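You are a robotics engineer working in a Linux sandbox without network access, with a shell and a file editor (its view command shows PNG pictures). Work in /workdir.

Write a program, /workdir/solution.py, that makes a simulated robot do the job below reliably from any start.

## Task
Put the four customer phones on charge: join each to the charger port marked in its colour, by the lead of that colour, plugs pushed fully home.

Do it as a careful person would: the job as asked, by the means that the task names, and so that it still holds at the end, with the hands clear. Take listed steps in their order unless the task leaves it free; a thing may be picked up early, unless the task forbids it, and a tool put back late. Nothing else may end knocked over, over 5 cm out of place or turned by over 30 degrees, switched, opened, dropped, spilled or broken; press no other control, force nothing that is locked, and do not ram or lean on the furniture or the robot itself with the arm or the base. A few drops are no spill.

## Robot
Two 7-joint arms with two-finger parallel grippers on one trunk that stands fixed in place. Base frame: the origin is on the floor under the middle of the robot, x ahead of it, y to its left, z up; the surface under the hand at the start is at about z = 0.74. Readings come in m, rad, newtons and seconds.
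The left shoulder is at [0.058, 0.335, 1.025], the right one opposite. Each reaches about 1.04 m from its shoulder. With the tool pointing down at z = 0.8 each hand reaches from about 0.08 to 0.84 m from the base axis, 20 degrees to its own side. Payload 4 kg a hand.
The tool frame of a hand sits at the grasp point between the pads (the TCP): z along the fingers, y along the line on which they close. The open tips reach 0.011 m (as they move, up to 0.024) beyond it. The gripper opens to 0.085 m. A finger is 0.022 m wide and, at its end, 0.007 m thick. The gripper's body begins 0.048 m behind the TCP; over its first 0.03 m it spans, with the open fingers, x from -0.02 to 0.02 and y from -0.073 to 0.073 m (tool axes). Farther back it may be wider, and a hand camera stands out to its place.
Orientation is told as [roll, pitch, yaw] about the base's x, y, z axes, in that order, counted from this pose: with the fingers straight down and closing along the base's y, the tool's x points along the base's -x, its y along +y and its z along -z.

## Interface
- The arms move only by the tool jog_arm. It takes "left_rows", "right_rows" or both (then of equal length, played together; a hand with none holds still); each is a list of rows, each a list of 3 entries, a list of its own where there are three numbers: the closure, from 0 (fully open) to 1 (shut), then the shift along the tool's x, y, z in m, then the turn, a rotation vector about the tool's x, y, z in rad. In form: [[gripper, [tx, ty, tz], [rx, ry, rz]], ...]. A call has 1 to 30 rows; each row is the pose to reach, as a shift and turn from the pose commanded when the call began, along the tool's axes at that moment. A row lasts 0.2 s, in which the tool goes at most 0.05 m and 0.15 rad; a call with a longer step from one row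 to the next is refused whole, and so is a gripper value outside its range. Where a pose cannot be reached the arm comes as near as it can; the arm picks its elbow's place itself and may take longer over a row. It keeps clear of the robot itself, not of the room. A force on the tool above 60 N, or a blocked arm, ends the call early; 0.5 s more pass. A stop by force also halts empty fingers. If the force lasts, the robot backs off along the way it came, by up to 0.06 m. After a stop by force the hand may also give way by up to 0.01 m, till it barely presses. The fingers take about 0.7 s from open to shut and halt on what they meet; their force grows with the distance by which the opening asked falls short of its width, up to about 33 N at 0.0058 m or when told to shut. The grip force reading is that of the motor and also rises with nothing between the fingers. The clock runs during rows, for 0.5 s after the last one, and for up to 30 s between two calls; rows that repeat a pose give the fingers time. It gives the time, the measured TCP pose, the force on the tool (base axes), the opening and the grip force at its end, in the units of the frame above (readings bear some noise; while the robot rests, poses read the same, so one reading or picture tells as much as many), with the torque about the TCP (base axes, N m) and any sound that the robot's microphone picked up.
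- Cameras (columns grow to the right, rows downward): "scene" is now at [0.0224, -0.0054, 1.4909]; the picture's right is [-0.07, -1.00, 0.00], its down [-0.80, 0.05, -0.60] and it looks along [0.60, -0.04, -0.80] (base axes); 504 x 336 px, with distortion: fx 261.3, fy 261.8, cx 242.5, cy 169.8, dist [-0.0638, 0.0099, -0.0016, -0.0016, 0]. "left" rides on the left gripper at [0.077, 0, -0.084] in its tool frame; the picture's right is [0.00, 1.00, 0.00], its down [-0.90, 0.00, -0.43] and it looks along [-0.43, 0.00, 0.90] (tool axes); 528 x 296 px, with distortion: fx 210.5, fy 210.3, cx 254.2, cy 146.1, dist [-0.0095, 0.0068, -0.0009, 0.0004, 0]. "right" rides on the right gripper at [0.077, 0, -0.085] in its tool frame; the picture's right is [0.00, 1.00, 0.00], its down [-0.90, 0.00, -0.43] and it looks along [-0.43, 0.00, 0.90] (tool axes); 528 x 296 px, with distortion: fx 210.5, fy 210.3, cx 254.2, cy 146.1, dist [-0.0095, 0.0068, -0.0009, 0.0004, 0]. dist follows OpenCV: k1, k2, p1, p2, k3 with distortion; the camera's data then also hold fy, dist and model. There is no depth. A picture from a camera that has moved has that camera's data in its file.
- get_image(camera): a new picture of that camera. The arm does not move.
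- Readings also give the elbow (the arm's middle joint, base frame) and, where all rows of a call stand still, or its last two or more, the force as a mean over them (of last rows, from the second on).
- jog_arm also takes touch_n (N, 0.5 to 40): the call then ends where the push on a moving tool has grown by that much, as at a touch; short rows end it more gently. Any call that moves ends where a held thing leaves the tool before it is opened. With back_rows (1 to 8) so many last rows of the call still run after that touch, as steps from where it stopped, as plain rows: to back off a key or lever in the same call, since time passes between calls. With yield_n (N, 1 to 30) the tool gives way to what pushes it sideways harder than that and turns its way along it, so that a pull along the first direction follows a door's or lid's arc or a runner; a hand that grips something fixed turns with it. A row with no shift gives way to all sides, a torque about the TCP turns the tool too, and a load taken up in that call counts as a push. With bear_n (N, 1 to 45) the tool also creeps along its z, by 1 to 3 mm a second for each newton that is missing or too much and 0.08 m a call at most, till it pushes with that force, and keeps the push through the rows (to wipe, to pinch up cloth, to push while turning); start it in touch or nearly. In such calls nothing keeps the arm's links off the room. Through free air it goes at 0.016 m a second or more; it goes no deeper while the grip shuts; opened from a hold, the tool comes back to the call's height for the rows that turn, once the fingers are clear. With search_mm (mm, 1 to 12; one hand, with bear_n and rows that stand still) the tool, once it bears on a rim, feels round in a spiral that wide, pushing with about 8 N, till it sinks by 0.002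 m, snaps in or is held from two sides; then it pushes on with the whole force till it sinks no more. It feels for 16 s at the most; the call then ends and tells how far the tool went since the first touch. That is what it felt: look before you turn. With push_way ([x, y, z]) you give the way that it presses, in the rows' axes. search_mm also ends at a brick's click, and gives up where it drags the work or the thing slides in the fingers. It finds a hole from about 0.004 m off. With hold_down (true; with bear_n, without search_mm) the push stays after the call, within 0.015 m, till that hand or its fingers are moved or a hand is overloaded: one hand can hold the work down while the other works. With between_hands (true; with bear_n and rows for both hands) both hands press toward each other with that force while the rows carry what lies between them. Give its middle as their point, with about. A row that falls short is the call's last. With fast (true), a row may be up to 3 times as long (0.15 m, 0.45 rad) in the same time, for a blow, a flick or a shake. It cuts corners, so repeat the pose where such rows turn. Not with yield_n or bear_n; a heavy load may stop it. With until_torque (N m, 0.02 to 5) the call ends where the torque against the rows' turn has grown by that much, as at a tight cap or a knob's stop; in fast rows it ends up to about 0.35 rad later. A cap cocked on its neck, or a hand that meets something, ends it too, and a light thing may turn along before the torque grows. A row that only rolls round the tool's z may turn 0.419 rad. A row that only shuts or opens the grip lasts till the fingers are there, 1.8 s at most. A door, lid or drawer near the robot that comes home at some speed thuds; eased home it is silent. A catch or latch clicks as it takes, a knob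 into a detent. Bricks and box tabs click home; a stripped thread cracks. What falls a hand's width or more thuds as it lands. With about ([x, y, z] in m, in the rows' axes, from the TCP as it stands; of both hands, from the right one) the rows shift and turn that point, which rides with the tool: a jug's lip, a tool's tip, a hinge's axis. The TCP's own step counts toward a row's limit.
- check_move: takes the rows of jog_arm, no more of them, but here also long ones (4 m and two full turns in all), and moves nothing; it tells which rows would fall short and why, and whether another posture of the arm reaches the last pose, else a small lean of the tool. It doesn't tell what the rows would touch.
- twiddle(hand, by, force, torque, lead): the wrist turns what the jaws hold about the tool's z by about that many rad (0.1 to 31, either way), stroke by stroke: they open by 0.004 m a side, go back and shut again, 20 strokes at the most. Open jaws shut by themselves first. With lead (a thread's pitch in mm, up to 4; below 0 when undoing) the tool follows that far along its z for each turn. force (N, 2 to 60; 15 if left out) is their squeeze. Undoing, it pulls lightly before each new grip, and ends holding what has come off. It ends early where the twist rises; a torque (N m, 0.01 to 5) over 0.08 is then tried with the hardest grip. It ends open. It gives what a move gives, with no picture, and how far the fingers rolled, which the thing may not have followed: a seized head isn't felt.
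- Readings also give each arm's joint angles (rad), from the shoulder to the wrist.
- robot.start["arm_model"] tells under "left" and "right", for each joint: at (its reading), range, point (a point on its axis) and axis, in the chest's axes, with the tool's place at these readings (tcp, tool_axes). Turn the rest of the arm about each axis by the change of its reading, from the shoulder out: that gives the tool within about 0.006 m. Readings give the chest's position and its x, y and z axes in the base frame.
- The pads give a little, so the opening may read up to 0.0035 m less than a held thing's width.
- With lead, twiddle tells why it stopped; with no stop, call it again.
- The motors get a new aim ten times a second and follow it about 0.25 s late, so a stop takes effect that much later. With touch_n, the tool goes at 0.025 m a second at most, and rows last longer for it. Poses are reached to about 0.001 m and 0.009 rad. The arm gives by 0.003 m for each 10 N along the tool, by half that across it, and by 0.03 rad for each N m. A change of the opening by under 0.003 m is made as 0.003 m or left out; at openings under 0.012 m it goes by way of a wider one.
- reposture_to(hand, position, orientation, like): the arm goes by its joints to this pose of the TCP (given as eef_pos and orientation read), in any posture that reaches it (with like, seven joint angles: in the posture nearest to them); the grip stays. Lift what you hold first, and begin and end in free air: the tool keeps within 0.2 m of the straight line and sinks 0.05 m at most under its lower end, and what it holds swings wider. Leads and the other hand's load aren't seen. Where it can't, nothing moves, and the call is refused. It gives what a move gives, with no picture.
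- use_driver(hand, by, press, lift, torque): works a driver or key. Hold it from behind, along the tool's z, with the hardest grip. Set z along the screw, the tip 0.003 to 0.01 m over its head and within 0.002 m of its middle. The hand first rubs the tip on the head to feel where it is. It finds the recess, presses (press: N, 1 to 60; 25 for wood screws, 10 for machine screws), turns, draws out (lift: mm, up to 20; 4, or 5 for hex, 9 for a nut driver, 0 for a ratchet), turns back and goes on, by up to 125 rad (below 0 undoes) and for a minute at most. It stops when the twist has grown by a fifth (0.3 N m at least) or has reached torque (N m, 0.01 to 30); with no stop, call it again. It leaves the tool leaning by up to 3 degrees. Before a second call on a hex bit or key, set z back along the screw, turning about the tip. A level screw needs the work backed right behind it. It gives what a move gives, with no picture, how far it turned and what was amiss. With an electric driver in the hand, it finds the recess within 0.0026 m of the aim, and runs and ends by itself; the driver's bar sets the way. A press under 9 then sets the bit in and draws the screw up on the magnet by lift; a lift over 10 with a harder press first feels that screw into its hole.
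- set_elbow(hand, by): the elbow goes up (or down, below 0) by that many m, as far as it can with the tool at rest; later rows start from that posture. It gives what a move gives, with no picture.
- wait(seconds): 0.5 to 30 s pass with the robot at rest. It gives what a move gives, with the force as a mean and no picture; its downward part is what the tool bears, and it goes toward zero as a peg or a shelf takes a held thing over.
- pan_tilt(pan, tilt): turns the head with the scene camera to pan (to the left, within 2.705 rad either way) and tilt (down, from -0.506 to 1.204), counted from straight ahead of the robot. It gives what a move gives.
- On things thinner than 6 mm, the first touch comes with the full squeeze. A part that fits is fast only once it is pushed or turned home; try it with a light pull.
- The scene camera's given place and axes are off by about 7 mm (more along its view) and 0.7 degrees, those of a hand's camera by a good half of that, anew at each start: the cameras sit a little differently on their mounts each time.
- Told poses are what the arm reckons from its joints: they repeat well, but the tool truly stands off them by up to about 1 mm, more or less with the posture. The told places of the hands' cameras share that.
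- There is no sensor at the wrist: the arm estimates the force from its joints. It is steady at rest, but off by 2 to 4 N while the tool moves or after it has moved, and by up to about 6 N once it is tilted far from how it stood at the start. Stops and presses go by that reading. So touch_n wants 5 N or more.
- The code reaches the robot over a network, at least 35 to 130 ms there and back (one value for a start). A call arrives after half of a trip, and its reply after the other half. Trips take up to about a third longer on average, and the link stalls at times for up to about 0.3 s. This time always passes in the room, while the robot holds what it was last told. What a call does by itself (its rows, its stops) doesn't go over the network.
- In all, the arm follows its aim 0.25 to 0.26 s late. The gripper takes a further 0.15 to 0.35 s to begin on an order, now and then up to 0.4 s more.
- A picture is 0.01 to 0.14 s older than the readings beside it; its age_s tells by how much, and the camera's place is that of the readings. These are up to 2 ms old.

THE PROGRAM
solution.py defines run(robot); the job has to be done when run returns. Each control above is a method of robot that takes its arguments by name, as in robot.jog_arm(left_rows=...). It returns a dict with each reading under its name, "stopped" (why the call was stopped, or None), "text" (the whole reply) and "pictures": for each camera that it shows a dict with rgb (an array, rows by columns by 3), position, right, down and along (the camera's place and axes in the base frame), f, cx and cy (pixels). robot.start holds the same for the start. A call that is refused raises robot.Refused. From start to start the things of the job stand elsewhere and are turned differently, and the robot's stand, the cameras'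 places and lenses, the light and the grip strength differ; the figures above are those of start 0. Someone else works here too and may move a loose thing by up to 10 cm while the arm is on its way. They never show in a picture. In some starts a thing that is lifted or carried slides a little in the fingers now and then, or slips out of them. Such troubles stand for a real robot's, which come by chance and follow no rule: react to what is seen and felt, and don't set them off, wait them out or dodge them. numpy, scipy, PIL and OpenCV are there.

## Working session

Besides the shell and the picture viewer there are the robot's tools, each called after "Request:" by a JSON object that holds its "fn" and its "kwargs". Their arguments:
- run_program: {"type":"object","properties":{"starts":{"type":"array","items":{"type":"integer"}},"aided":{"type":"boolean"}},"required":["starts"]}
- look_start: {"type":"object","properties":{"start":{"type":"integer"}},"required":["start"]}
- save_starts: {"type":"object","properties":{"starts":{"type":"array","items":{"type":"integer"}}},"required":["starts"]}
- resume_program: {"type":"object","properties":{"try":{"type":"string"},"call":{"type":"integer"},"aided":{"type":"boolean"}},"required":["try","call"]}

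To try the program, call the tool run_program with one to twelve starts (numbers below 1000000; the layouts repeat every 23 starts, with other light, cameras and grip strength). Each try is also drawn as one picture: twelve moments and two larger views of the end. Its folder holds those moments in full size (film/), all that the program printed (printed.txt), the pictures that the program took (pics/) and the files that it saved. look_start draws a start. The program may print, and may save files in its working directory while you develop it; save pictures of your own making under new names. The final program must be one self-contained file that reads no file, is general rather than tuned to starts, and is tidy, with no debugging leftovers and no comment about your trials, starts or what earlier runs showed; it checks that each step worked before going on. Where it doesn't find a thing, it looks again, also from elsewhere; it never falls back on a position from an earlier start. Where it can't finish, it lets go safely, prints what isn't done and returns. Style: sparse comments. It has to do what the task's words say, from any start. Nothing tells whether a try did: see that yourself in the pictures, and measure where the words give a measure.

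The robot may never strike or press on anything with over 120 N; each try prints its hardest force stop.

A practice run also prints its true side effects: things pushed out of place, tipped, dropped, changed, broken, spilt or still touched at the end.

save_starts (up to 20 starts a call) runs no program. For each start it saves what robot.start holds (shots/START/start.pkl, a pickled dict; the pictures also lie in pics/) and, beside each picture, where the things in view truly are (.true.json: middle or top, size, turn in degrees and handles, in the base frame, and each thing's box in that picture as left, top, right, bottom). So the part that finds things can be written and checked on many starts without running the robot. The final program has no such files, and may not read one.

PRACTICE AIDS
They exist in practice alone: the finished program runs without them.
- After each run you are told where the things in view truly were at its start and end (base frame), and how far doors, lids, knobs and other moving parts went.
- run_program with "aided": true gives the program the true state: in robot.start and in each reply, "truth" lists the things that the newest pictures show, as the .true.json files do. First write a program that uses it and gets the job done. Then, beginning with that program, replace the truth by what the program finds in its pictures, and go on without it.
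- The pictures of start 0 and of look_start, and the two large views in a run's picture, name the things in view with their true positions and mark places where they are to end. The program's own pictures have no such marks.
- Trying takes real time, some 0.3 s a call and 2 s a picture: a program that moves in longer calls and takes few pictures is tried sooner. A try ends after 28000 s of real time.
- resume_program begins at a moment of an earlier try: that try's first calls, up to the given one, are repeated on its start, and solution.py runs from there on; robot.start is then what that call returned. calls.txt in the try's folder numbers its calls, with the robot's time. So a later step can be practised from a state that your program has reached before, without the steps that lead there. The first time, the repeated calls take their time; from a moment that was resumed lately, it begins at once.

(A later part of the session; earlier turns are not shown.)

Request:
{"fn": "run_program", "kwargs": {"starts": [100,101,102,103,104,105,106,107,108,109,110,111]}}

```text
start 100: the program ran to its end; ended at 479 s after 390 calls; force stops 0; side effects: none; picture: runs/030_start100/film.png
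truly, at the start (base frame, m): green charging lead middle [0.422, 0.069, 0.742]; green wide plug middle [0.506, 0.107, 0.745], turned -82.0 degrees; green small plug middle [0.515, 0.056, 0.743], turned -82.0 degrees; red charging lead middle [0.518, 0.102, 0.742]; red wide plug middle [0.609, 0.126, 0.744], turned -91.0 degrees; red small plug middle [0.608, 0.074, 0.743], turned -91.0 degrees; yellow charging lead middle [0.495, -0.058, 0.742]; yellow wide plug middle [0.573, -0.007, 0.744], turned -73.0 degrees; yellow pin plug middle [0.592, -0.056, 0.744], turned -73.0 degrees; blue charging lead middle [0.516, -0.251, 0.742]; blue wide plug middle [0.575, -0.179, 0.744], turned -55.0 degrees; blue pin plug middle [0.608, -0.219, 0.744], turned -55.0 degrees; yellow customer phone middle [0.783, -0.141, 0.798], turned -90.0 degrees; inner frame middle [0.485, 0.392, 0.759], turned -90.0 degrees; black charger middle [0.487, -0.546, 0.751], turned -96.0 degrees; teal battery middle [0.569, 0.392, 0.758], turned -90.0 degrees
truly, at the end (base frame, m): green charging lead middle [0.602, -0.053, 0.781]; green wide plug middle [0.646, -0.094, 0.759], turned -91.0 degrees; green small plug middle [0.711, -0.047, 0.794], turned -89.0 degrees; red charging lead middle [0.61, 0.107, 0.771]; red wide plug middle [0.645, 0.032, 0.759], turned -93.0 degrees; red small plug middle [0.712, 0.141, 0.795], turned -90.0 degrees; yellow charging lead middle [0.599, -0.105, 0.763]; yellow wide plug middle [0.646, -0.031, 0.759], turned -90.0 degrees; yellow pin plug middle [0.714, -0.14, 0.798], turned -90.0 degrees; blue charging lead middle [0.6, 0.045, 0.765]; blue wide plug middle [0.646, 0.094, 0.759], turned -90.0 degrees; blue pin plug middle [0.714, 0.047, 0.797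], turned -90.0 degrees; inner frame middle [0.485, 0.392, 0.759], turned -90.0 degrees; teal battery middle [0.569, 0.392, 0.758], turned -90.0 degrees; frame rest middle [0.569, 0.392, 0.75], turned -90.0 degrees; shield can middle [0.467, 0.546, 0.757], turned -90.0 degrees
truly, parts that move: brown return box left side turns from 90 (shut) to 0 (open) degrees: 0 at the start, 0 to 0 on the way, 0 at the end; brown return box left back ear turns from 90 (shut) to 0 (open) degrees: 0 at the start, 0 to 0 on the way, 0 at the end
all four phones are on charge

start 101: the program ran to its end; ended at 502 s after 394 calls; force stops 0; side effects: none; picture: runs/030_start101/film.png
truly, at the start (base frame, m): green charging lead middle [0.524, 0.16, 0.742]; green wide plug middle [0.608, 0.2, 0.744], turned -80.0 degrees; green small plug middle [0.617, 0.149, 0.743], turned -80.0 degrees; red charging lead middle [0.485, 0.038, 0.742]; red wide plug middle [0.553, 0.108, 0.744], turned -57.0 degrees; red small plug middle [0.571, 0.061, 0.743], turned -55.0 degrees; yellow charging lead middle [0.49, -0.054, 0.742]; yellow wide plug middle [0.578, -0.035, 0.744], turned -94.0 degrees; yellow pin plug middle [0.585, -0.075, 0.744], turned -92.0 degrees; blue charging lead middle [0.531, -0.212, 0.742]; blue wide plug middle [0.612, -0.164, 0.744], turned -75.0 degrees; blue pin plug middle [0.628, -0.214, 0.744], turned -75.0 degrees; inner frame middle [0.485, 0.392, 0.759], turned -90.0 degrees; teal battery middle [0.569, 0.392, 0.758], turned -90.0 degrees; frame rest middle [0.569, 0.392, 0.75], turned -90.0 degrees; rose gold cover middle [0.651, 0.392, 0.759], turned -90.0 degrees
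truly, at the end (base frame, m): green charging lead middle [0.6, -0.069, 0.791]; green wide plug middle [0.646, -0.094, 0.759], turned -91.0 degrees; green small plug middle [0.711, -0.046, 0.794], turned -90.0 degrees; red charging lead middle [0.609, 0.105, 0.772]; red wide plug middle [0.646, 0.031, 0.759], turned -91.0 degrees; red small plug middle [0.711, 0.141, 0.795], turned -89.0 degrees; yellow charging lead middle [0.6, -0.105, 0.763]; yellow wide plug middle [0.646, -0.031, 0.758], turned -90.0 degrees; yellow pin plug middle [0.714, -0.14, 0.798], turned -90.0 degrees; blue charging lead middle [0.6, 0.045, 0.764]; blue wide plug middle [0.646, 0.094, 0.759], turned -90.0 degrees; blue pin plug middle [0.714, 0.047, 0.797], turned -90.0 degrees; inner frame middle [0.485, 0.392, 0.759], turned -90.0 degrees; teal battery middle [0.569, 0.392, 0.758], turned -90.0 degrees; frame rest middle [0.569, 0.392, 0.75], turned -90.0 degrees; shield can middle [0.467, 0.546, 0.757], turned -90.0 degrees
truly, parts that move: brown return box left side turns from 90 (shut) to 0 (open) degrees: 0 at the start, 0 to 0 on the way, 0 at the end; brown return box left back ear turns from 90 (shut) to 0 (open) degrees: 0 at the start, 0 to 0 on the way, 0 at the end
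all four phones are on charge

start 102: the program ran to its end; ended at 561 s after 448 calls; force stops 0; side effects: none; picture: runs/030_start102/film.png
truly, at the start (base frame, m): green charging lead middle [0.437, 0.067, 0.742]; green wide plug middle [0.516, 0.116, 0.744], turned -75.0 degrees; green small plug middle [0.531, 0.066, 0.743], turned -75.0 degrees; red charging lead middle [0.513, 0.08, 0.743]; red wide plug middle [0.604, 0.112, 0.744], turned -96.0 degrees; red small plug middle [0.6, 0.06, 0.743], turned -96.0 degrees; yellow charging lead middle [0.51, -0.082, 0.742]; yellow wide plug middle [0.586, -0.028, 0.744], turned -71.0 degrees; yellow pin plug middle [0.606, -0.076, 0.744], turned -71.0 degrees; blue charging lead middle [0.519, -0.207, 0.742]; blue wide plug middle [0.593, -0.149, 0.744], turned -68.0 degrees; blue pin plug middle [0.616, -0.196, 0.744], turned -68.0 degrees; yellow customer phone middle [0.783, -0.141, 0.798], turned -90.0 degrees; green customer phone middle [0.799, -0.047, 0.795], turned -90.0 degrees; inner frame middle [0.485, 0.392, 0.759], turned -90.0 degrees; blue customer phone middle [0.781, 0.047, 0.797], turned -90.0 degrees
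truly, at the end (base frame, m): green charging lead middle [0.6, -0.073, 0.795]; green wide plug middle [0.645, -0.093, 0.759], turned -92.0 degrees; green small plug middle [0.712, -0.047, 0.795], turned -90.0 degrees; red charging lead middle [0.609, 0.108, 0.774]; red wide plug middle [0.645, 0.032, 0.759], turned -93.0 degrees; red small plug middle [0.711, 0.141, 0.794], turned -90.0 degrees; yellow charging lead middle [0.6, -0.106, 0.763]; yellow wide plug middle [0.646, -0.031, 0.759], turned -89.0 degrees; yellow pin plug middle [0.714, -0.141, 0.798], turned -90.0 degrees; blue charging lead middle [0.599, 0.046, 0.769]; blue wide plug middle [0.646, 0.094, 0.759], turned -90.0 degrees; blue pin plug middle [0.714, 0.047, 0.797], turned -90.0 degrees; inner frame middle [0.485, 0.392, 0.759], turned -90.0 degrees; teal battery middle [0.569, 0.392, 0.758], turned -90.0 degrees; frame rest middle [0.569, 0.392, 0.75], turned -90.0 degrees; shield can middle [0.467, 0.546, 0.757], turned -90.0 degrees
truly, parts that move: brown return box left side turns from 90 (shut) to 0 (open) degrees: 0 at the start, 0 to 0 on the way, 0 at the end; brown return box left back ear turns from 90 (shut) to 0 (open) degrees: 0 at the start, 0 to 0 on the way, 0 at the end; brown return box left front ear turns from 90 (shut) to 0 (open) degrees: -0 at the start, -0 to -0 on the way, -0 at the end
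all four phones are on charge

start 103: the program ran to its end; ended at 598 s after 465 calls; force stops 0; side effects: none; picture: runs/030_start103/film.png
truly, at the start (base frame, m): green charging lead middle [0.52, 0.198, 0.742]; green wide plug middle [0.613, 0.206, 0.744], turned -101.0 degrees; green small plug middle [0.603, 0.155, 0.743], turned -101.0 degrees; red charging lead middle [0.495, 0.067, 0.742]; red wide plug middle [0.587, 0.086, 0.744], turned -94.0 degrees; red small plug middle [0.584, 0.034, 0.743], turned -94.0 degrees; yellow charging lead middle [0.468, -0.014, 0.742]; yellow wide plug middle [0.561, -0.005, 0.744], turned -101.0 degrees; yellow pin plug middle [0.555, -0.057, 0.744], turned -101.0 degrees; blue charging lead middle [0.531, -0.165, 0.742]; blue wide plug middle [0.605, -0.108, 0.744], turned -68.0 degrees; blue pin plug middle [0.628, -0.155, 0.744], turned -68.0 degrees; yellow customer phone middle [0.783, -0.141, 0.798], turned -90.0 degrees; inner frame middle [0.485, 0.392, 0.759], turned -90.0 degrees; black charger middle [0.487, -0.546, 0.751], turned -96.0 degrees; teal battery middle [0.569, 0.392, 0.758], turned -90.0 degrees
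truly, at the end (base frame, m): green charging lead middle [0.6, -0.071, 0.792]; green wide plug middle [0.646, -0.094, 0.759], turned -91.0 degrees; green small plug middle [0.711, -0.046, 0.795], turned -90.0 degrees; red charging lead middle [0.609, 0.107, 0.772]; red wide plug middle [0.645, 0.032, 0.759], turned -93.0 degrees; red small plug middle [0.712, 0.141, 0.795], turned -89.0 degrees; yellow charging lead middle [0.6, -0.106, 0.762]; yellow wide plug middle [0.646, -0.031, 0.758], turned -89.0 degrees; yellow pin plug middle [0.714, -0.14, 0.798], turned -90.0 degrees; blue charging lead middle [0.6, 0.045, 0.765]; blue wide plug middle [0.646, 0.094, 0.759], turned -90.0 degrees; blue pin plug middle [0.714, 0.047, 0.798], turned -90.0 degrees; inner frame middle [0.485, 0.392, 0.759], turned -90.0 degrees; teal battery middle [0.569, 0.392, 0.758], turned -90.0 degrees; frame rest middle [0.569, 0.392, 0.75], turned -90.0 degrees; shield can middle [0.467, 0.546, 0.757], turned -90.0 degrees
truly, parts that move: brown return box left side turns from 90 (shut) to 0 (open) degrees: 0 at the start, 0 to 0 on the way, 0 at the end; brown return box left back ear turns from 90 (shut) to 0 (open) degrees: 0 at the start, 0 to 0 on the way, 0 at the end
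the blue wide plug has shifted in the fingers
the yellow wide plug has shifted in the fingers
all four phones are on charge

start 104: the program ran to its end; ended at 579 s after 427 calls; force stops 0; side effects: none; picture: runs/030_start104/film.png
truly, at the start (base frame, m): green charging lead middle [0.495, 0.024, 0.744]; green wide plug middle [0.572, 0.078, 0.744], turned -71.0 degrees; green small plug middle [0.587, 0.028, 0.743], turned -70.0 degrees; red charging lead middle [0.519, -0.037, 0.743]; red wide plug middle [0.612, -0.031, 0.744], turned -101.0 degrees; red small plug middle [0.602, -0.08, 0.743], turned -102.0 degrees; yellow charging lead middle [0.447, -0.115, 0.742]; yellow wide plug middle [0.538, -0.093, 0.744], turned -93.0 degrees; yellow pin plug middle [0.539, -0.145, 0.744], turned -93.0 degrees; blue charging lead middle [0.464, -0.242, 0.742]; blue wide plug middle [0.557, -0.234, 0.744], turned -101.0 degrees; blue pin plug middle [0.551, -0.286, 0.744], turned -101.0 degrees; inner frame middle [0.485, 0.292, 0.759], turned -90.0 degrees; teal battery middle [0.569, 0.292, 0.758], turned -90.0 degrees; frame rest middle [0.569, 0.292, 0.75], turned -90.0 degrees; rose gold cover middle [0.651, 0.292, 0.759], turned -90.0 degrees
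truly, at the end (base frame, m): green charging lead middle [0.6, -0.171, 0.795]; green wide plug middle [0.647, -0.194, 0.759], turned -90.0 degrees; green small plug middle [0.712, -0.146, 0.795], turned -90.0 degrees; red charging lead middle [0.61, 0.006, 0.771]; red wide plug middle [0.646, -0.068, 0.759], turned -90.0 degrees; red small plug middle [0.712, 0.042, 0.794], turned -90.0 degrees; yellow charging lead middle [0.6, -0.205, 0.762]; yellow wide plug middle [0.646, -0.131, 0.759], turned -90.0 degrees; yellow pin plug middle [0.714, -0.24, 0.798], turned -90.0 degrees; blue charging lead middle [0.6, -0.055, 0.764]; blue wide plug middle [0.646, -0.006, 0.759], turned -90.0 degrees; blue pin plug middle [0.714, -0.053, 0.797], turned -90.0 degrees; shield can middle [0.467, 0.446, 0.757], turned -90.0 degrees; inner frame middle [0.485, 0.292, 0.759], turned -90.0 degrees; yellow sim card middle [0.511, 0.446, 0.756], turned -90.0 degrees; small parts rest middle [0.489, 0.47, 0.748], turned -90.0 degrees
all four phones are on charge

start 105: the program ran to its end; ended at 527 s after 423 calls; force stops 0; side effects: none; picture: runs/030_start105/film.png
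truly, at the start (base frame, m): green charging lead middle [0.531, 0.164, 0.742]; green wide plug middle [0.587, 0.238, 0.744], turned -53.0 degrees; green small plug middle [0.619, 0.197, 0.743], turned -53.0 degrees; red charging lead middle [0.483, 0.013, 0.742]; red wide plug middle [0.549, 0.079, 0.744], turned -61.0 degrees; red small plug middle [0.575, 0.034, 0.743], turned -61.0 degrees; yellow charging lead middle [0.473, -0.078, 0.742]; yellow wide plug middle [0.55, -0.024, 0.744], turned -71.0 degrees; yellow pin plug middle [0.57, -0.072, 0.744], turned -71.0 degrees; blue charging lead middle [0.486, -0.217, 0.742]; blue wide plug middle [0.544, -0.144, 0.744], turned -54.0 degrees; blue pin plug middle [0.577, -0.184, 0.744], turned -54.0 degrees; inner frame middle [0.485, 0.392, 0.759], turned -90.0 degrees; yellow customer phone middle [0.783, -0.141, 0.798], turned -90.0 degrees; teal battery middle [0.569, 0.392, 0.758], turned -90.0 degrees; black charger middle [0.487, -0.546, 0.751], turned -96.0 degrees
truly, at the end (base frame, m): green charging lead middle [0.6, -0.073, 0.794]; green wide plug middle [0.646, -0.094, 0.759], turned -90.0 degrees; green small plug middle [0.71, -0.047, 0.795], turned -90.0 degrees; red charging lead middle [0.611, 0.105, 0.768]; red wide plug middle [0.646, 0.031, 0.758], turned -90.0 degrees; red small plug middle [0.712, 0.141, 0.794], turned -90.0 degrees; yellow charging lead middle [0.6, -0.106, 0.763]; yellow wide plug middle [0.646, -0.031, 0.759], turned -89.0 degrees; yellow pin plug middle [0.714, -0.14, 0.798], turned -90.0 degrees; blue charging lead middle [0.599, 0.046, 0.765]; blue wide plug middle [0.646, 0.094, 0.759], turned -90.0 degrees; blue pin plug middle [0.713, 0.047, 0.797], turned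 -90.0 degrees; inner frame middle [0.485, 0.392, 0.759], turned -90.0 degrees; teal battery middle [0.569, 0.392, 0.758], turned -90.0 degrees; frame rest middle [0.569, 0.392, 0.75], turned -90.0 degrees; shield can middle [0.467, 0.546, 0.757], turned -90.0 degrees
truly, parts that move: brown return box left side turns from 90 (shut) to 0 (open) degrees: 0 at the start, 0 to 0 on the way, 0 at the end; brown return box left back ear turns from 90 (shut) to 0 (open) degrees: 0 at the start, 0 to 0 on the way, 0 at the end
all four phones are on charge

start 106: the program ran to its end; ended at 583 s after 457 calls; force stops 0; side effects: none; picture: runs/030_start106/film.png
truly, at the start (base frame, m): green charging lead middle [0.454, 0.15, 0.742]; green wide plug middle [0.519, 0.218, 0.744], turned -60.0 degrees; green small plug middle [0.545, 0.173, 0.743], turned -60.0 degrees; red charging lead middle [0.514, 0.009, 0.742]; red wide plug middle [0.602, 0.041, 0.744], turned -86.0 degrees; red small plug middle [0.606, -0.011, 0.743], turned -86.0 degrees; yellow charging lead middle [0.444, 0.049, 0.743]; yellow wide plug middle [0.537, 0.055, 0.744], turned -102.0 degrees; yellow pin plug middle [0.53, 0.003, 0.745], turned -102.0 degrees; blue charging lead middle [0.522, -0.121, 0.742]; blue wide plug middle [0.599, -0.067, 0.744], turned -71.0 degrees; blue pin plug middle [0.619, -0.116, 0.744], turned -71.0 degrees; inner frame middle [0.485, 0.442, 0.759], turned -90.0 degrees; teal battery middle [0.569, 0.442, 0.758], turned -90.0 degrees; frame rest middle [0.569, 0.442, 0.75], turned -90.0 degrees; rose gold cover middle [0.651, 0.442, 0.759], turned -90.0 degrees
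truly, at the end (base frame, m): green charging lead middle [0.6, -0.021, 0.795]; green wide plug middle [0.646, -0.044, 0.759], turned -91.0 degrees; green small plug middle [0.712, 0.004, 0.795], turned -91.0 degrees; red charging lead middle [0.61, 0.155, 0.77]; red wide plug middle [0.646, 0.081, 0.759], turned -90.0 degrees; red small plug middle [0.712, 0.191, 0.794], turned -90.0 degrees; yellow charging lead middle [0.6, -0.056, 0.763]; yellow wide plug middle [0.646, 0.019, 0.758], turned -90.0 degrees; yellow pin plug middle [0.714, -0.091, 0.798], turned -90.0 degrees; blue charging lead middle [0.6, 0.095, 0.763]; blue wide plug middle [0.646, 0.144, 0.759], turned -90.0 degrees; blue pin plug middle [0.714, 0.097, 0.797], turned -90.0 degrees; inner frame middle [0.485, 0.442, 0.759], turned -90.0 degrees; teal battery middle [0.569, 0.442, 0.758], turned -90.0 degrees; black charger middle [0.487, -0.496, 0.751], turned -96.0 degrees; frame rest middle [0.569, 0.442, 0.75], turned -90.0 degrees
truly, parts that move: brown return box left side turns from 90 (shut) to 0 (open) degrees: 0 at the start, 0 to 0 on the way, 0 at the end; brown return box left back ear turns from 90 (shut) to 0 (open) degrees: 0 at the start, 0 to 0 on the way, 0 at the end; brown return box left front ear turns from 90 (shut) to 0 (open) degrees: -0 at the start, -0 to -0 on the way, -0 at the end
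the yellow wide plug has shifted in the fingers
all four phones are on charge

start 107: the program ran to its end; ended at 783 s after 578 calls; force stops 0; side effects: none; picture: runs/030_start107/film.png
truly, at the start (base frame, m): green charging lead middle [0.419, 0.116, 0.742]; green wide plug middle [0.5, 0.161, 0.744], turned -77.0 degrees; green small plug middle [0.513, 0.11, 0.743], turned -77.0 degrees; red charging lead middle [0.52, 0.085, 0.742]; red wide plug middle [0.615, 0.109, 0.744], turned -110.0 degrees; red small plug middle [0.598, 0.06, 0.743], turned -110.0 degrees; yellow charging lead middle [0.5, -0.074, 0.742]; yellow wide plug middle [0.581, -0.028, 0.744], turned -76.0 degrees; yellow pin plug middle [0.597, -0.078, 0.744], turned -76.0 degrees; blue charging lead middle [0.449, -0.136, 0.742]; blue wide plug middle [0.542, -0.124, 0.744], turned -98.0 degrees; blue pin plug middle [0.537, -0.176, 0.744], turned -98.0 degrees; inner frame middle [0.485, 0.392, 0.759], turned -90.0 degrees; teal battery middle [0.569, 0.392, 0.758], turned -90.0 degrees; frame rest middle [0.569, 0.392, 0.75], turned -90.0 degrees; rose gold cover middle [0.651, 0.392, 0.759], turned -90.0 degrees
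truly, at the end (base frame, m): green charging lead middle [0.6, -0.073, 0.794]; green wide plug middle [0.646, -0.094, 0.759], turned -91.0 degrees; green small plug middle [0.711, -0.046, 0.795], turned -90.0 degrees; red charging lead middle [0.615, 0.108, 0.769]; red wide plug middle [0.646, 0.031, 0.759], turned -90.0 degrees; red small plug middle [0.711, 0.141, 0.794], turned -90.0 degrees; yellow charging lead middle [0.599, -0.106, 0.764]; yellow wide plug middle [0.646, -0.031, 0.759], turned -90.0 degrees; yellow pin plug middle [0.714, -0.141, 0.798], turned -90.0 degrees; blue charging lead middle [0.6, 0.046, 0.766]; blue wide plug middle [0.646, 0.094, 0.759], turned -90.0 degrees; blue pin plug middle [0.714, 0.047, 0.797], turned -89.0 degrees; inner frame middle [0.485, 0.392, 0.759], turned -90.0 degrees; teal battery middle [0.569, 0.392, 0.758], turned -90.0 degrees; frame rest middle [0.569, 0.392, 0.75], turned -90.0 degrees; shield can middle [0.467, 0.546, 0.757], turned -90.0 degrees
truly, parts that move: brown return box left side turns from 90 (shut) to 0 (open) degrees: 0 at the start, 0 to 0 on the way, 0 at the end; brown return box left back ear turns from 90 (shut) to 0 (open) degrees: 0 at the start, 0 to 0 on the way, 0 at the end
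the red wide plug has shifted in the fingers
all four phones are on charge

start 108: the program ran to its end; ended at 583 s after 460 calls; force stops 0; side effects: none; picture: runs/030_start108/film.png
truly, at the start (base frame, m): green charging lead middle [0.526, 0.18, 0.742]; green wide plug middle [0.596, 0.242, 0.744], turned -65.0 degrees; green small plug middle [0.619, 0.195, 0.743], turned -65.0 degrees; red charging lead middle [0.458, 0.011, 0.742]; red wide plug middle [0.532, 0.068, 0.744], turned -69.0 degrees; red small plug middle [0.552, 0.02, 0.743], turned -69.0 degrees; yellow charging lead middle [0.475, -0.081, 0.744]; yellow wide plug middle [0.564, -0.047, 0.744], turned -84.0 degrees; yellow pin plug middle [0.57, -0.1, 0.745], turned -86.0 degrees; blue charging lead middle [0.516, -0.133, 0.742]; blue wide plug middle [0.609, -0.135, 0.744], turned -108.0 degrees; blue pin plug middle [0.599, -0.187, 0.744], turned -108.0 degrees; inner frame middle [0.485, 0.392, 0.759], turned -90.0 degrees; teal battery middle [0.569, 0.392, 0.758], turned -90.0 degrees; frame rest middle [0.569, 0.392, 0.75], turned -90.0 degrees; rose gold cover middle [0.651, 0.392, 0.759], turned -90.0 degrees
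truly, at the end (base frame, m): green charging lead middle [0.6, -0.075, 0.793]; green wide plug middle [0.646, -0.094, 0.759], turned -91.0 degrees; green small plug middle [0.711, -0.047, 0.795], turned -90.0 degrees; red charging lead middle [0.61, 0.104, 0.769]; red wide plug middle [0.646, 0.031, 0.759], turned -90.0 degrees; red small plug middle [0.711, 0.141, 0.794], turned -89.0 degrees; yellow charging lead middle [0.6, -0.106, 0.762]; yellow wide plug middle [0.646, -0.031, 0.759], turned -90.0 degrees; yellow pin plug middle [0.714, -0.141, 0.798], turned -90.0 degrees; blue charging lead middle [0.599, 0.045, 0.764]; blue wide plug middle [0.646, 0.094, 0.759], turned -90.0 degrees; blue pin plug middle [0.713, 0.047, 0.797], turned -90.0 degrees; inner frame middle [0.485, 0.392, 0.759], turned -90.0 degrees; teal battery middle [0.569, 0.392, 0.758], turned -90.0 degrees; frame rest middle [0.569, 0.392, 0.75], turned -90.0 degrees; shield can middle [0.467, 0.546, 0.757], turned -90.0 degrees
truly, parts that move: brown return box left side turns from 90 (shut) to 0 (open) degrees: 0 at the start, 0 to 0 on the way, 0 at the end; brown return box left back ear turns from 90 (shut) to 0 (open) degrees: 0 at the start, 0 to 0 on the way, 0 at the end; brown return box left front ear turns from 90 (shut) to 0 (open) degrees: -0 at the start, -0 to -0 on the way, -0 at the end
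the blue wide plug has shifted in the fingers
all four phones are on charge

start 109: the program ran to its end; ended at 480 s after 394 calls; force stops 0; side effects: none; picture: runs/030_start109/film.png
truly, at the start (base frame, m): green charging lead middle [0.55, 0.244, 0.742]; green wide plug middle [0.64, 0.221, 0.744], turned -121.0 degrees; green small plug middle [0.614, 0.176, 0.743], turned -121.0 degrees; red charging lead middle [0.488, 0.097, 0.742]; red wide plug middle [0.58, 0.113, 0.744], turned -96.0 degrees; red small plug middle [0.575, 0.061, 0.743], turned -96.0 degrees; yellow charging lead middle [0.464, -0.035, 0.742]; yellow wide plug middle [0.554, -0.01, 0.744], turned -91.0 degrees; yellow pin plug middle [0.557, -0.062, 0.744], turned -91.0 degrees; blue charging lead middle [0.514, -0.243, 0.742]; blue wide plug middle [0.581, -0.178, 0.744], turned -62.0 degrees; blue pin plug middle [0.609, -0.222, 0.744], turned -62.0 degrees; inner frame middle [0.485, 0.392, 0.759], turned -90.0 degrees; teal battery middle [0.569, 0.392, 0.758], turned -90.0 degrees; frame rest middle [0.569, 0.392, 0.75], turned -90.0 degrees; rose gold cover middle [0.651, 0.392, 0.759], turned -90.0 degrees
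truly, at the end (base frame, m): green charging lead middle [0.603, -0.091, 0.781]; green wide plug middle [0.646, -0.094, 0.759], turned -90.0 degrees; green small plug middle [0.711, -0.047, 0.793], turned -89.0 degrees; red charging lead middle [0.611, 0.105, 0.772]; red wide plug middle [0.646, 0.031, 0.76], turned -90.0 degrees; red small plug middle [0.712, 0.141, 0.795], turned -89.0 degrees; yellow charging lead middle [0.6, -0.106, 0.762]; yellow wide plug middle [0.646, -0.031, 0.758], turned -89.0 degrees; yellow pin plug middle [0.714, -0.141, 0.798], turned -90.0 degrees; blue charging lead middle [0.6, 0.046, 0.764]; blue wide plug middle [0.646, 0.094, 0.759], turned -90.0 degrees; blue pin plug middle [0.714, 0.047, 0.797], turned -90.0 degrees; inner frame middle [0.485, 0.392, 0.759], turned -90.0 degrees; teal battery middle [0.569, 0.392, 0.758], turned -90.0 degrees; frame rest middle [0.569, 0.392, 0.75], turned -90.0 degrees; shield can middle [0.467, 0.546, 0.757], turned -90.0 degrees
truly, parts that move: brown return box left side turns from 90 (shut) to 0 (open) degrees: 0 at the start, 0 to 0 on the way, 0 at the end; brown return box left back ear turns from 90 (shut) to 0 (open) degrees: 0 at the start, 0 to 0 on the way, 0 at the end; brown return box left front ear turns from 90 (shut) to 0 (open) degrees: -0 at the start, -0 to -0 on the way, -0 at the end
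all four phones are on charge

start 110: the program ran to its end; ended at 526 s after 428 calls; force stops 0; side effects: none; picture: runs/030_start110/film.png
truly, at the start (base frame, m): green charging lead middle [0.476, 0.121, 0.742]; green wide plug middle [0.554, 0.173, 0.744], turned -72.0 degrees; green small plug middle [0.57, 0.123, 0.743], turned -72.0 degrees; red charging lead middle [0.532, 0.053, 0.742]; red wide plug middle [0.621, 0.08, 0.744], turned -89.0 degrees; red small plug middle [0.622, 0.028, 0.743], turned -89.0 degrees; yellow charging lead middle [0.469, -0.04, 0.742]; yellow wide plug middle [0.562, -0.034, 0.744], turned -102.0 degrees; yellow pin plug middle [0.554, -0.085, 0.744], turned -102.0 degrees; blue charging lead middle [0.485, -0.187, 0.742]; blue wide plug middle [0.571, -0.151, 0.744], turned -83.0 degrees; blue pin plug middle [0.581, -0.203, 0.744], turned -83.0 degrees; inner frame middle [0.485, 0.392, 0.759], turned -90.0 degrees; teal battery middle [0.569, 0.392, 0.758], turned -90.0 degrees; yellow customer phone middle [0.783, -0.141, 0.798], turned -90.0 degrees; frame rest middle [0.569, 0.392, 0.75], turned -90.0 degrees
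truly, at the end (base frame, m): green charging lead middle [0.6, -0.073, 0.793]; green wide plug middle [0.646, -0.094, 0.758], turned -90.0 degrees; green small plug middle [0.712, -0.047, 0.795], turned -90.0 degrees; red charging lead middle [0.61, 0.105, 0.77]; red wide plug middle [0.646, 0.031, 0.759], turned -90.0 degrees; red small plug middle [0.711, 0.141, 0.794], turned -89.0 degrees; yellow charging lead middle [0.6, -0.107, 0.762]; yellow wide plug middle [0.645, -0.031, 0.758], turned -88.0 degrees; yellow pin plug middle [0.714, -0.14, 0.798], turned -90.0 degrees; blue charging lead middle [0.6, 0.045, 0.764]; blue wide plug middle [0.646, 0.094, 0.759], turned -90.0 degrees; blue pin plug middle [0.714, 0.047, 0.797], turned -90.0 degrees; inner frame middle [0.485, 0.392, 0.759], turned -90.0 degrees; teal battery middle [0.569, 0.392, 0.758], turned -90.0 degrees; frame rest middle [0.569, 0.392, 0.75], turned -90.0 degrees; shield can middle [0.467, 0.546, 0.757], turned -90.0 degrees
truly, parts that move: brown return box left side turns from 90 (shut) to 0 (open) degrees: 0 at the start, 0 to 0 on the way, 0 at the end; brown return box left back ear turns from 90 (shut) to 0 (open) degrees: 0 at the start, 0 to 0 on the way, 0 at the end
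all four phones are on charge

start 111: the program ran to its end; ended at 666 s after 489 calls; force stops 0; side effects: none; picture: runs/030_start111/film.png
truly, at the start (base frame, m): green charging lead middle [0.511, 0.21, 0.742]; green wide plug middle [0.599, 0.18, 0.744], turned -125.0 degrees; green small plug middle [0.57, 0.137, 0.743], turned -125.0 degrees; red charging lead middle [0.508, -0.02, 0.743]; red wide plug middle [0.58, 0.041, 0.744], turned -65.0 degrees; red small plug middle [0.6, -0.007, 0.743], turned -66.0 degrees; yellow charging lead middle [0.485, -0.02, 0.744]; yellow wide plug middle [0.573, -0.054, 0.745], turned -126.0 degrees; yellow pin plug middle [0.544, -0.097, 0.745], turned -126.0 degrees; blue charging lead middle [0.561, -0.234, 0.742]; blue wide plug middle [0.648, -0.198, 0.744], turned -83.0 degrees; blue pin plug middle [0.657, -0.249, 0.744], turned -83.0 degrees; inner frame middle [0.485, 0.392, 0.759], turned -90.0 degrees; teal battery middle [0.569, 0.392, 0.758], turned -90.0 degrees; frame rest middle [0.569, 0.392, 0.75], turned -90.0 degrees; rose gold cover middle [0.651, 0.392, 0.759], turned -90.0 degrees
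truly, at the end (base frame, m): green charging lead middle [0.6, -0.074, 0.794]; green wide plug middle [0.646, -0.094, 0.759], turned -91.0 degrees; green small plug middle [0.712, -0.047, 0.795], turned -90.0 degrees; red charging lead middle [0.619, 0.098, 0.776]; red wide plug middle [0.646, 0.032, 0.759], turned -91.0 degrees; red small plug middle [0.712, 0.141, 0.795], turned -90.0 degrees; yellow charging lead middle [0.599, -0.105, 0.765]; yellow wide plug middle [0.646, -0.031, 0.759], turned -89.0 degrees; yellow pin plug middle [0.713, -0.141, 0.798], turned -90.0 degrees; blue charging lead middle [0.599, 0.046, 0.767]; blue wide plug middle [0.646, 0.094, 0.759], turned -90.0 degrees; blue pin plug middle [0.714, 0.047, 0.797], turned -90.0 degrees; inner frame middle [0.485, 0.392, 0.759], turned -90.0 degrees; teal battery middle [0.569, 0.392, 0.758], turned -90.0 degrees; frame rest middle [0.569, 0.392, 0.75], turned -90.0 degrees; shield can middle [0.467, 0.546, 0.757], turned -90.0 degrees
truly, parts that move: brown return box left side turns from 90 (shut) to 0 (open) degrees: 0 at the start, 0 to 0 on the way, 0 at the end; brown return box left back ear turns from 90 (shut) to 0 (open) degrees: 0 at the start, 0 to 0 on the way, 0 at the end
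the yellow wide plug has shifted in the fingers
the red wide plug could not be gripped
no loose plug of the red lead is in sight
all four phones are on charge
```

View /workdir/runs/030_start111/film.png

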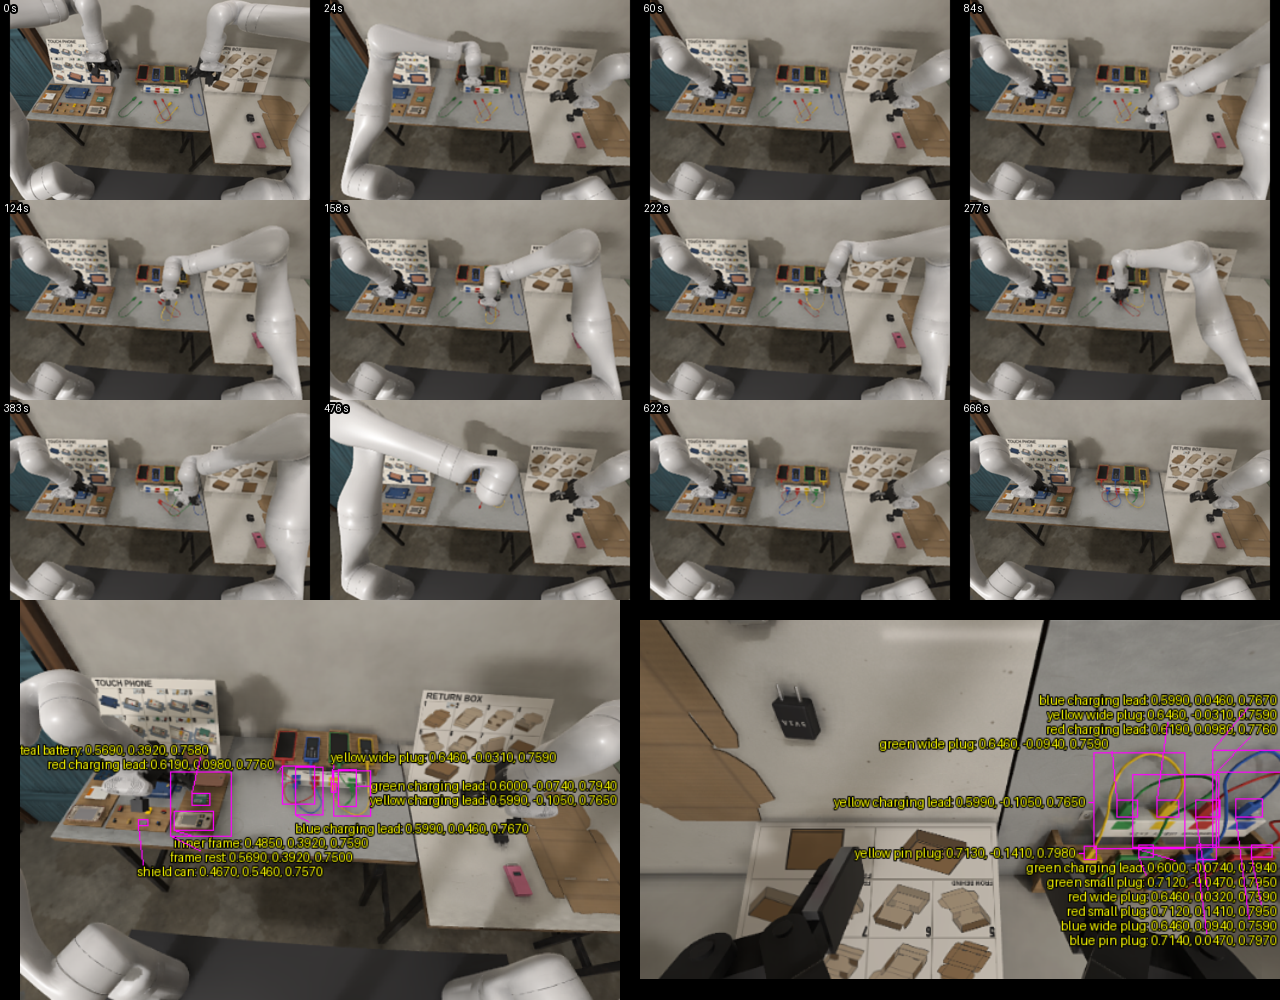

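```bash
cd /workdir; cmp solution.py final_v1.py && echo same; cat runs/030_start111/printed.txt; ls runs/030_start111 runs/030_start111/film; ls runs/030_start111/pics | wc -l; df -h . | tail -1
```

```text
same
the yellow wide plug has shifted in the fingers
the red wide plug could not be gripped
no loose plug of the red lead is in sight
all four phones are on charge
runs/030_start111:
calls.txt
film
film.png
pics
printed.txt
solution.py

runs/030_start111/film:
00_0s.png
01_24s.png
02_60s.png
03_84s.png
04_124s.png
05_158s.png
06_222s.png
07_277s.png
08_383s.png
09_476s.png
10_622s.png
11_666s.png
246
/dev/vda        252G  3.0G   79G   4% /
```

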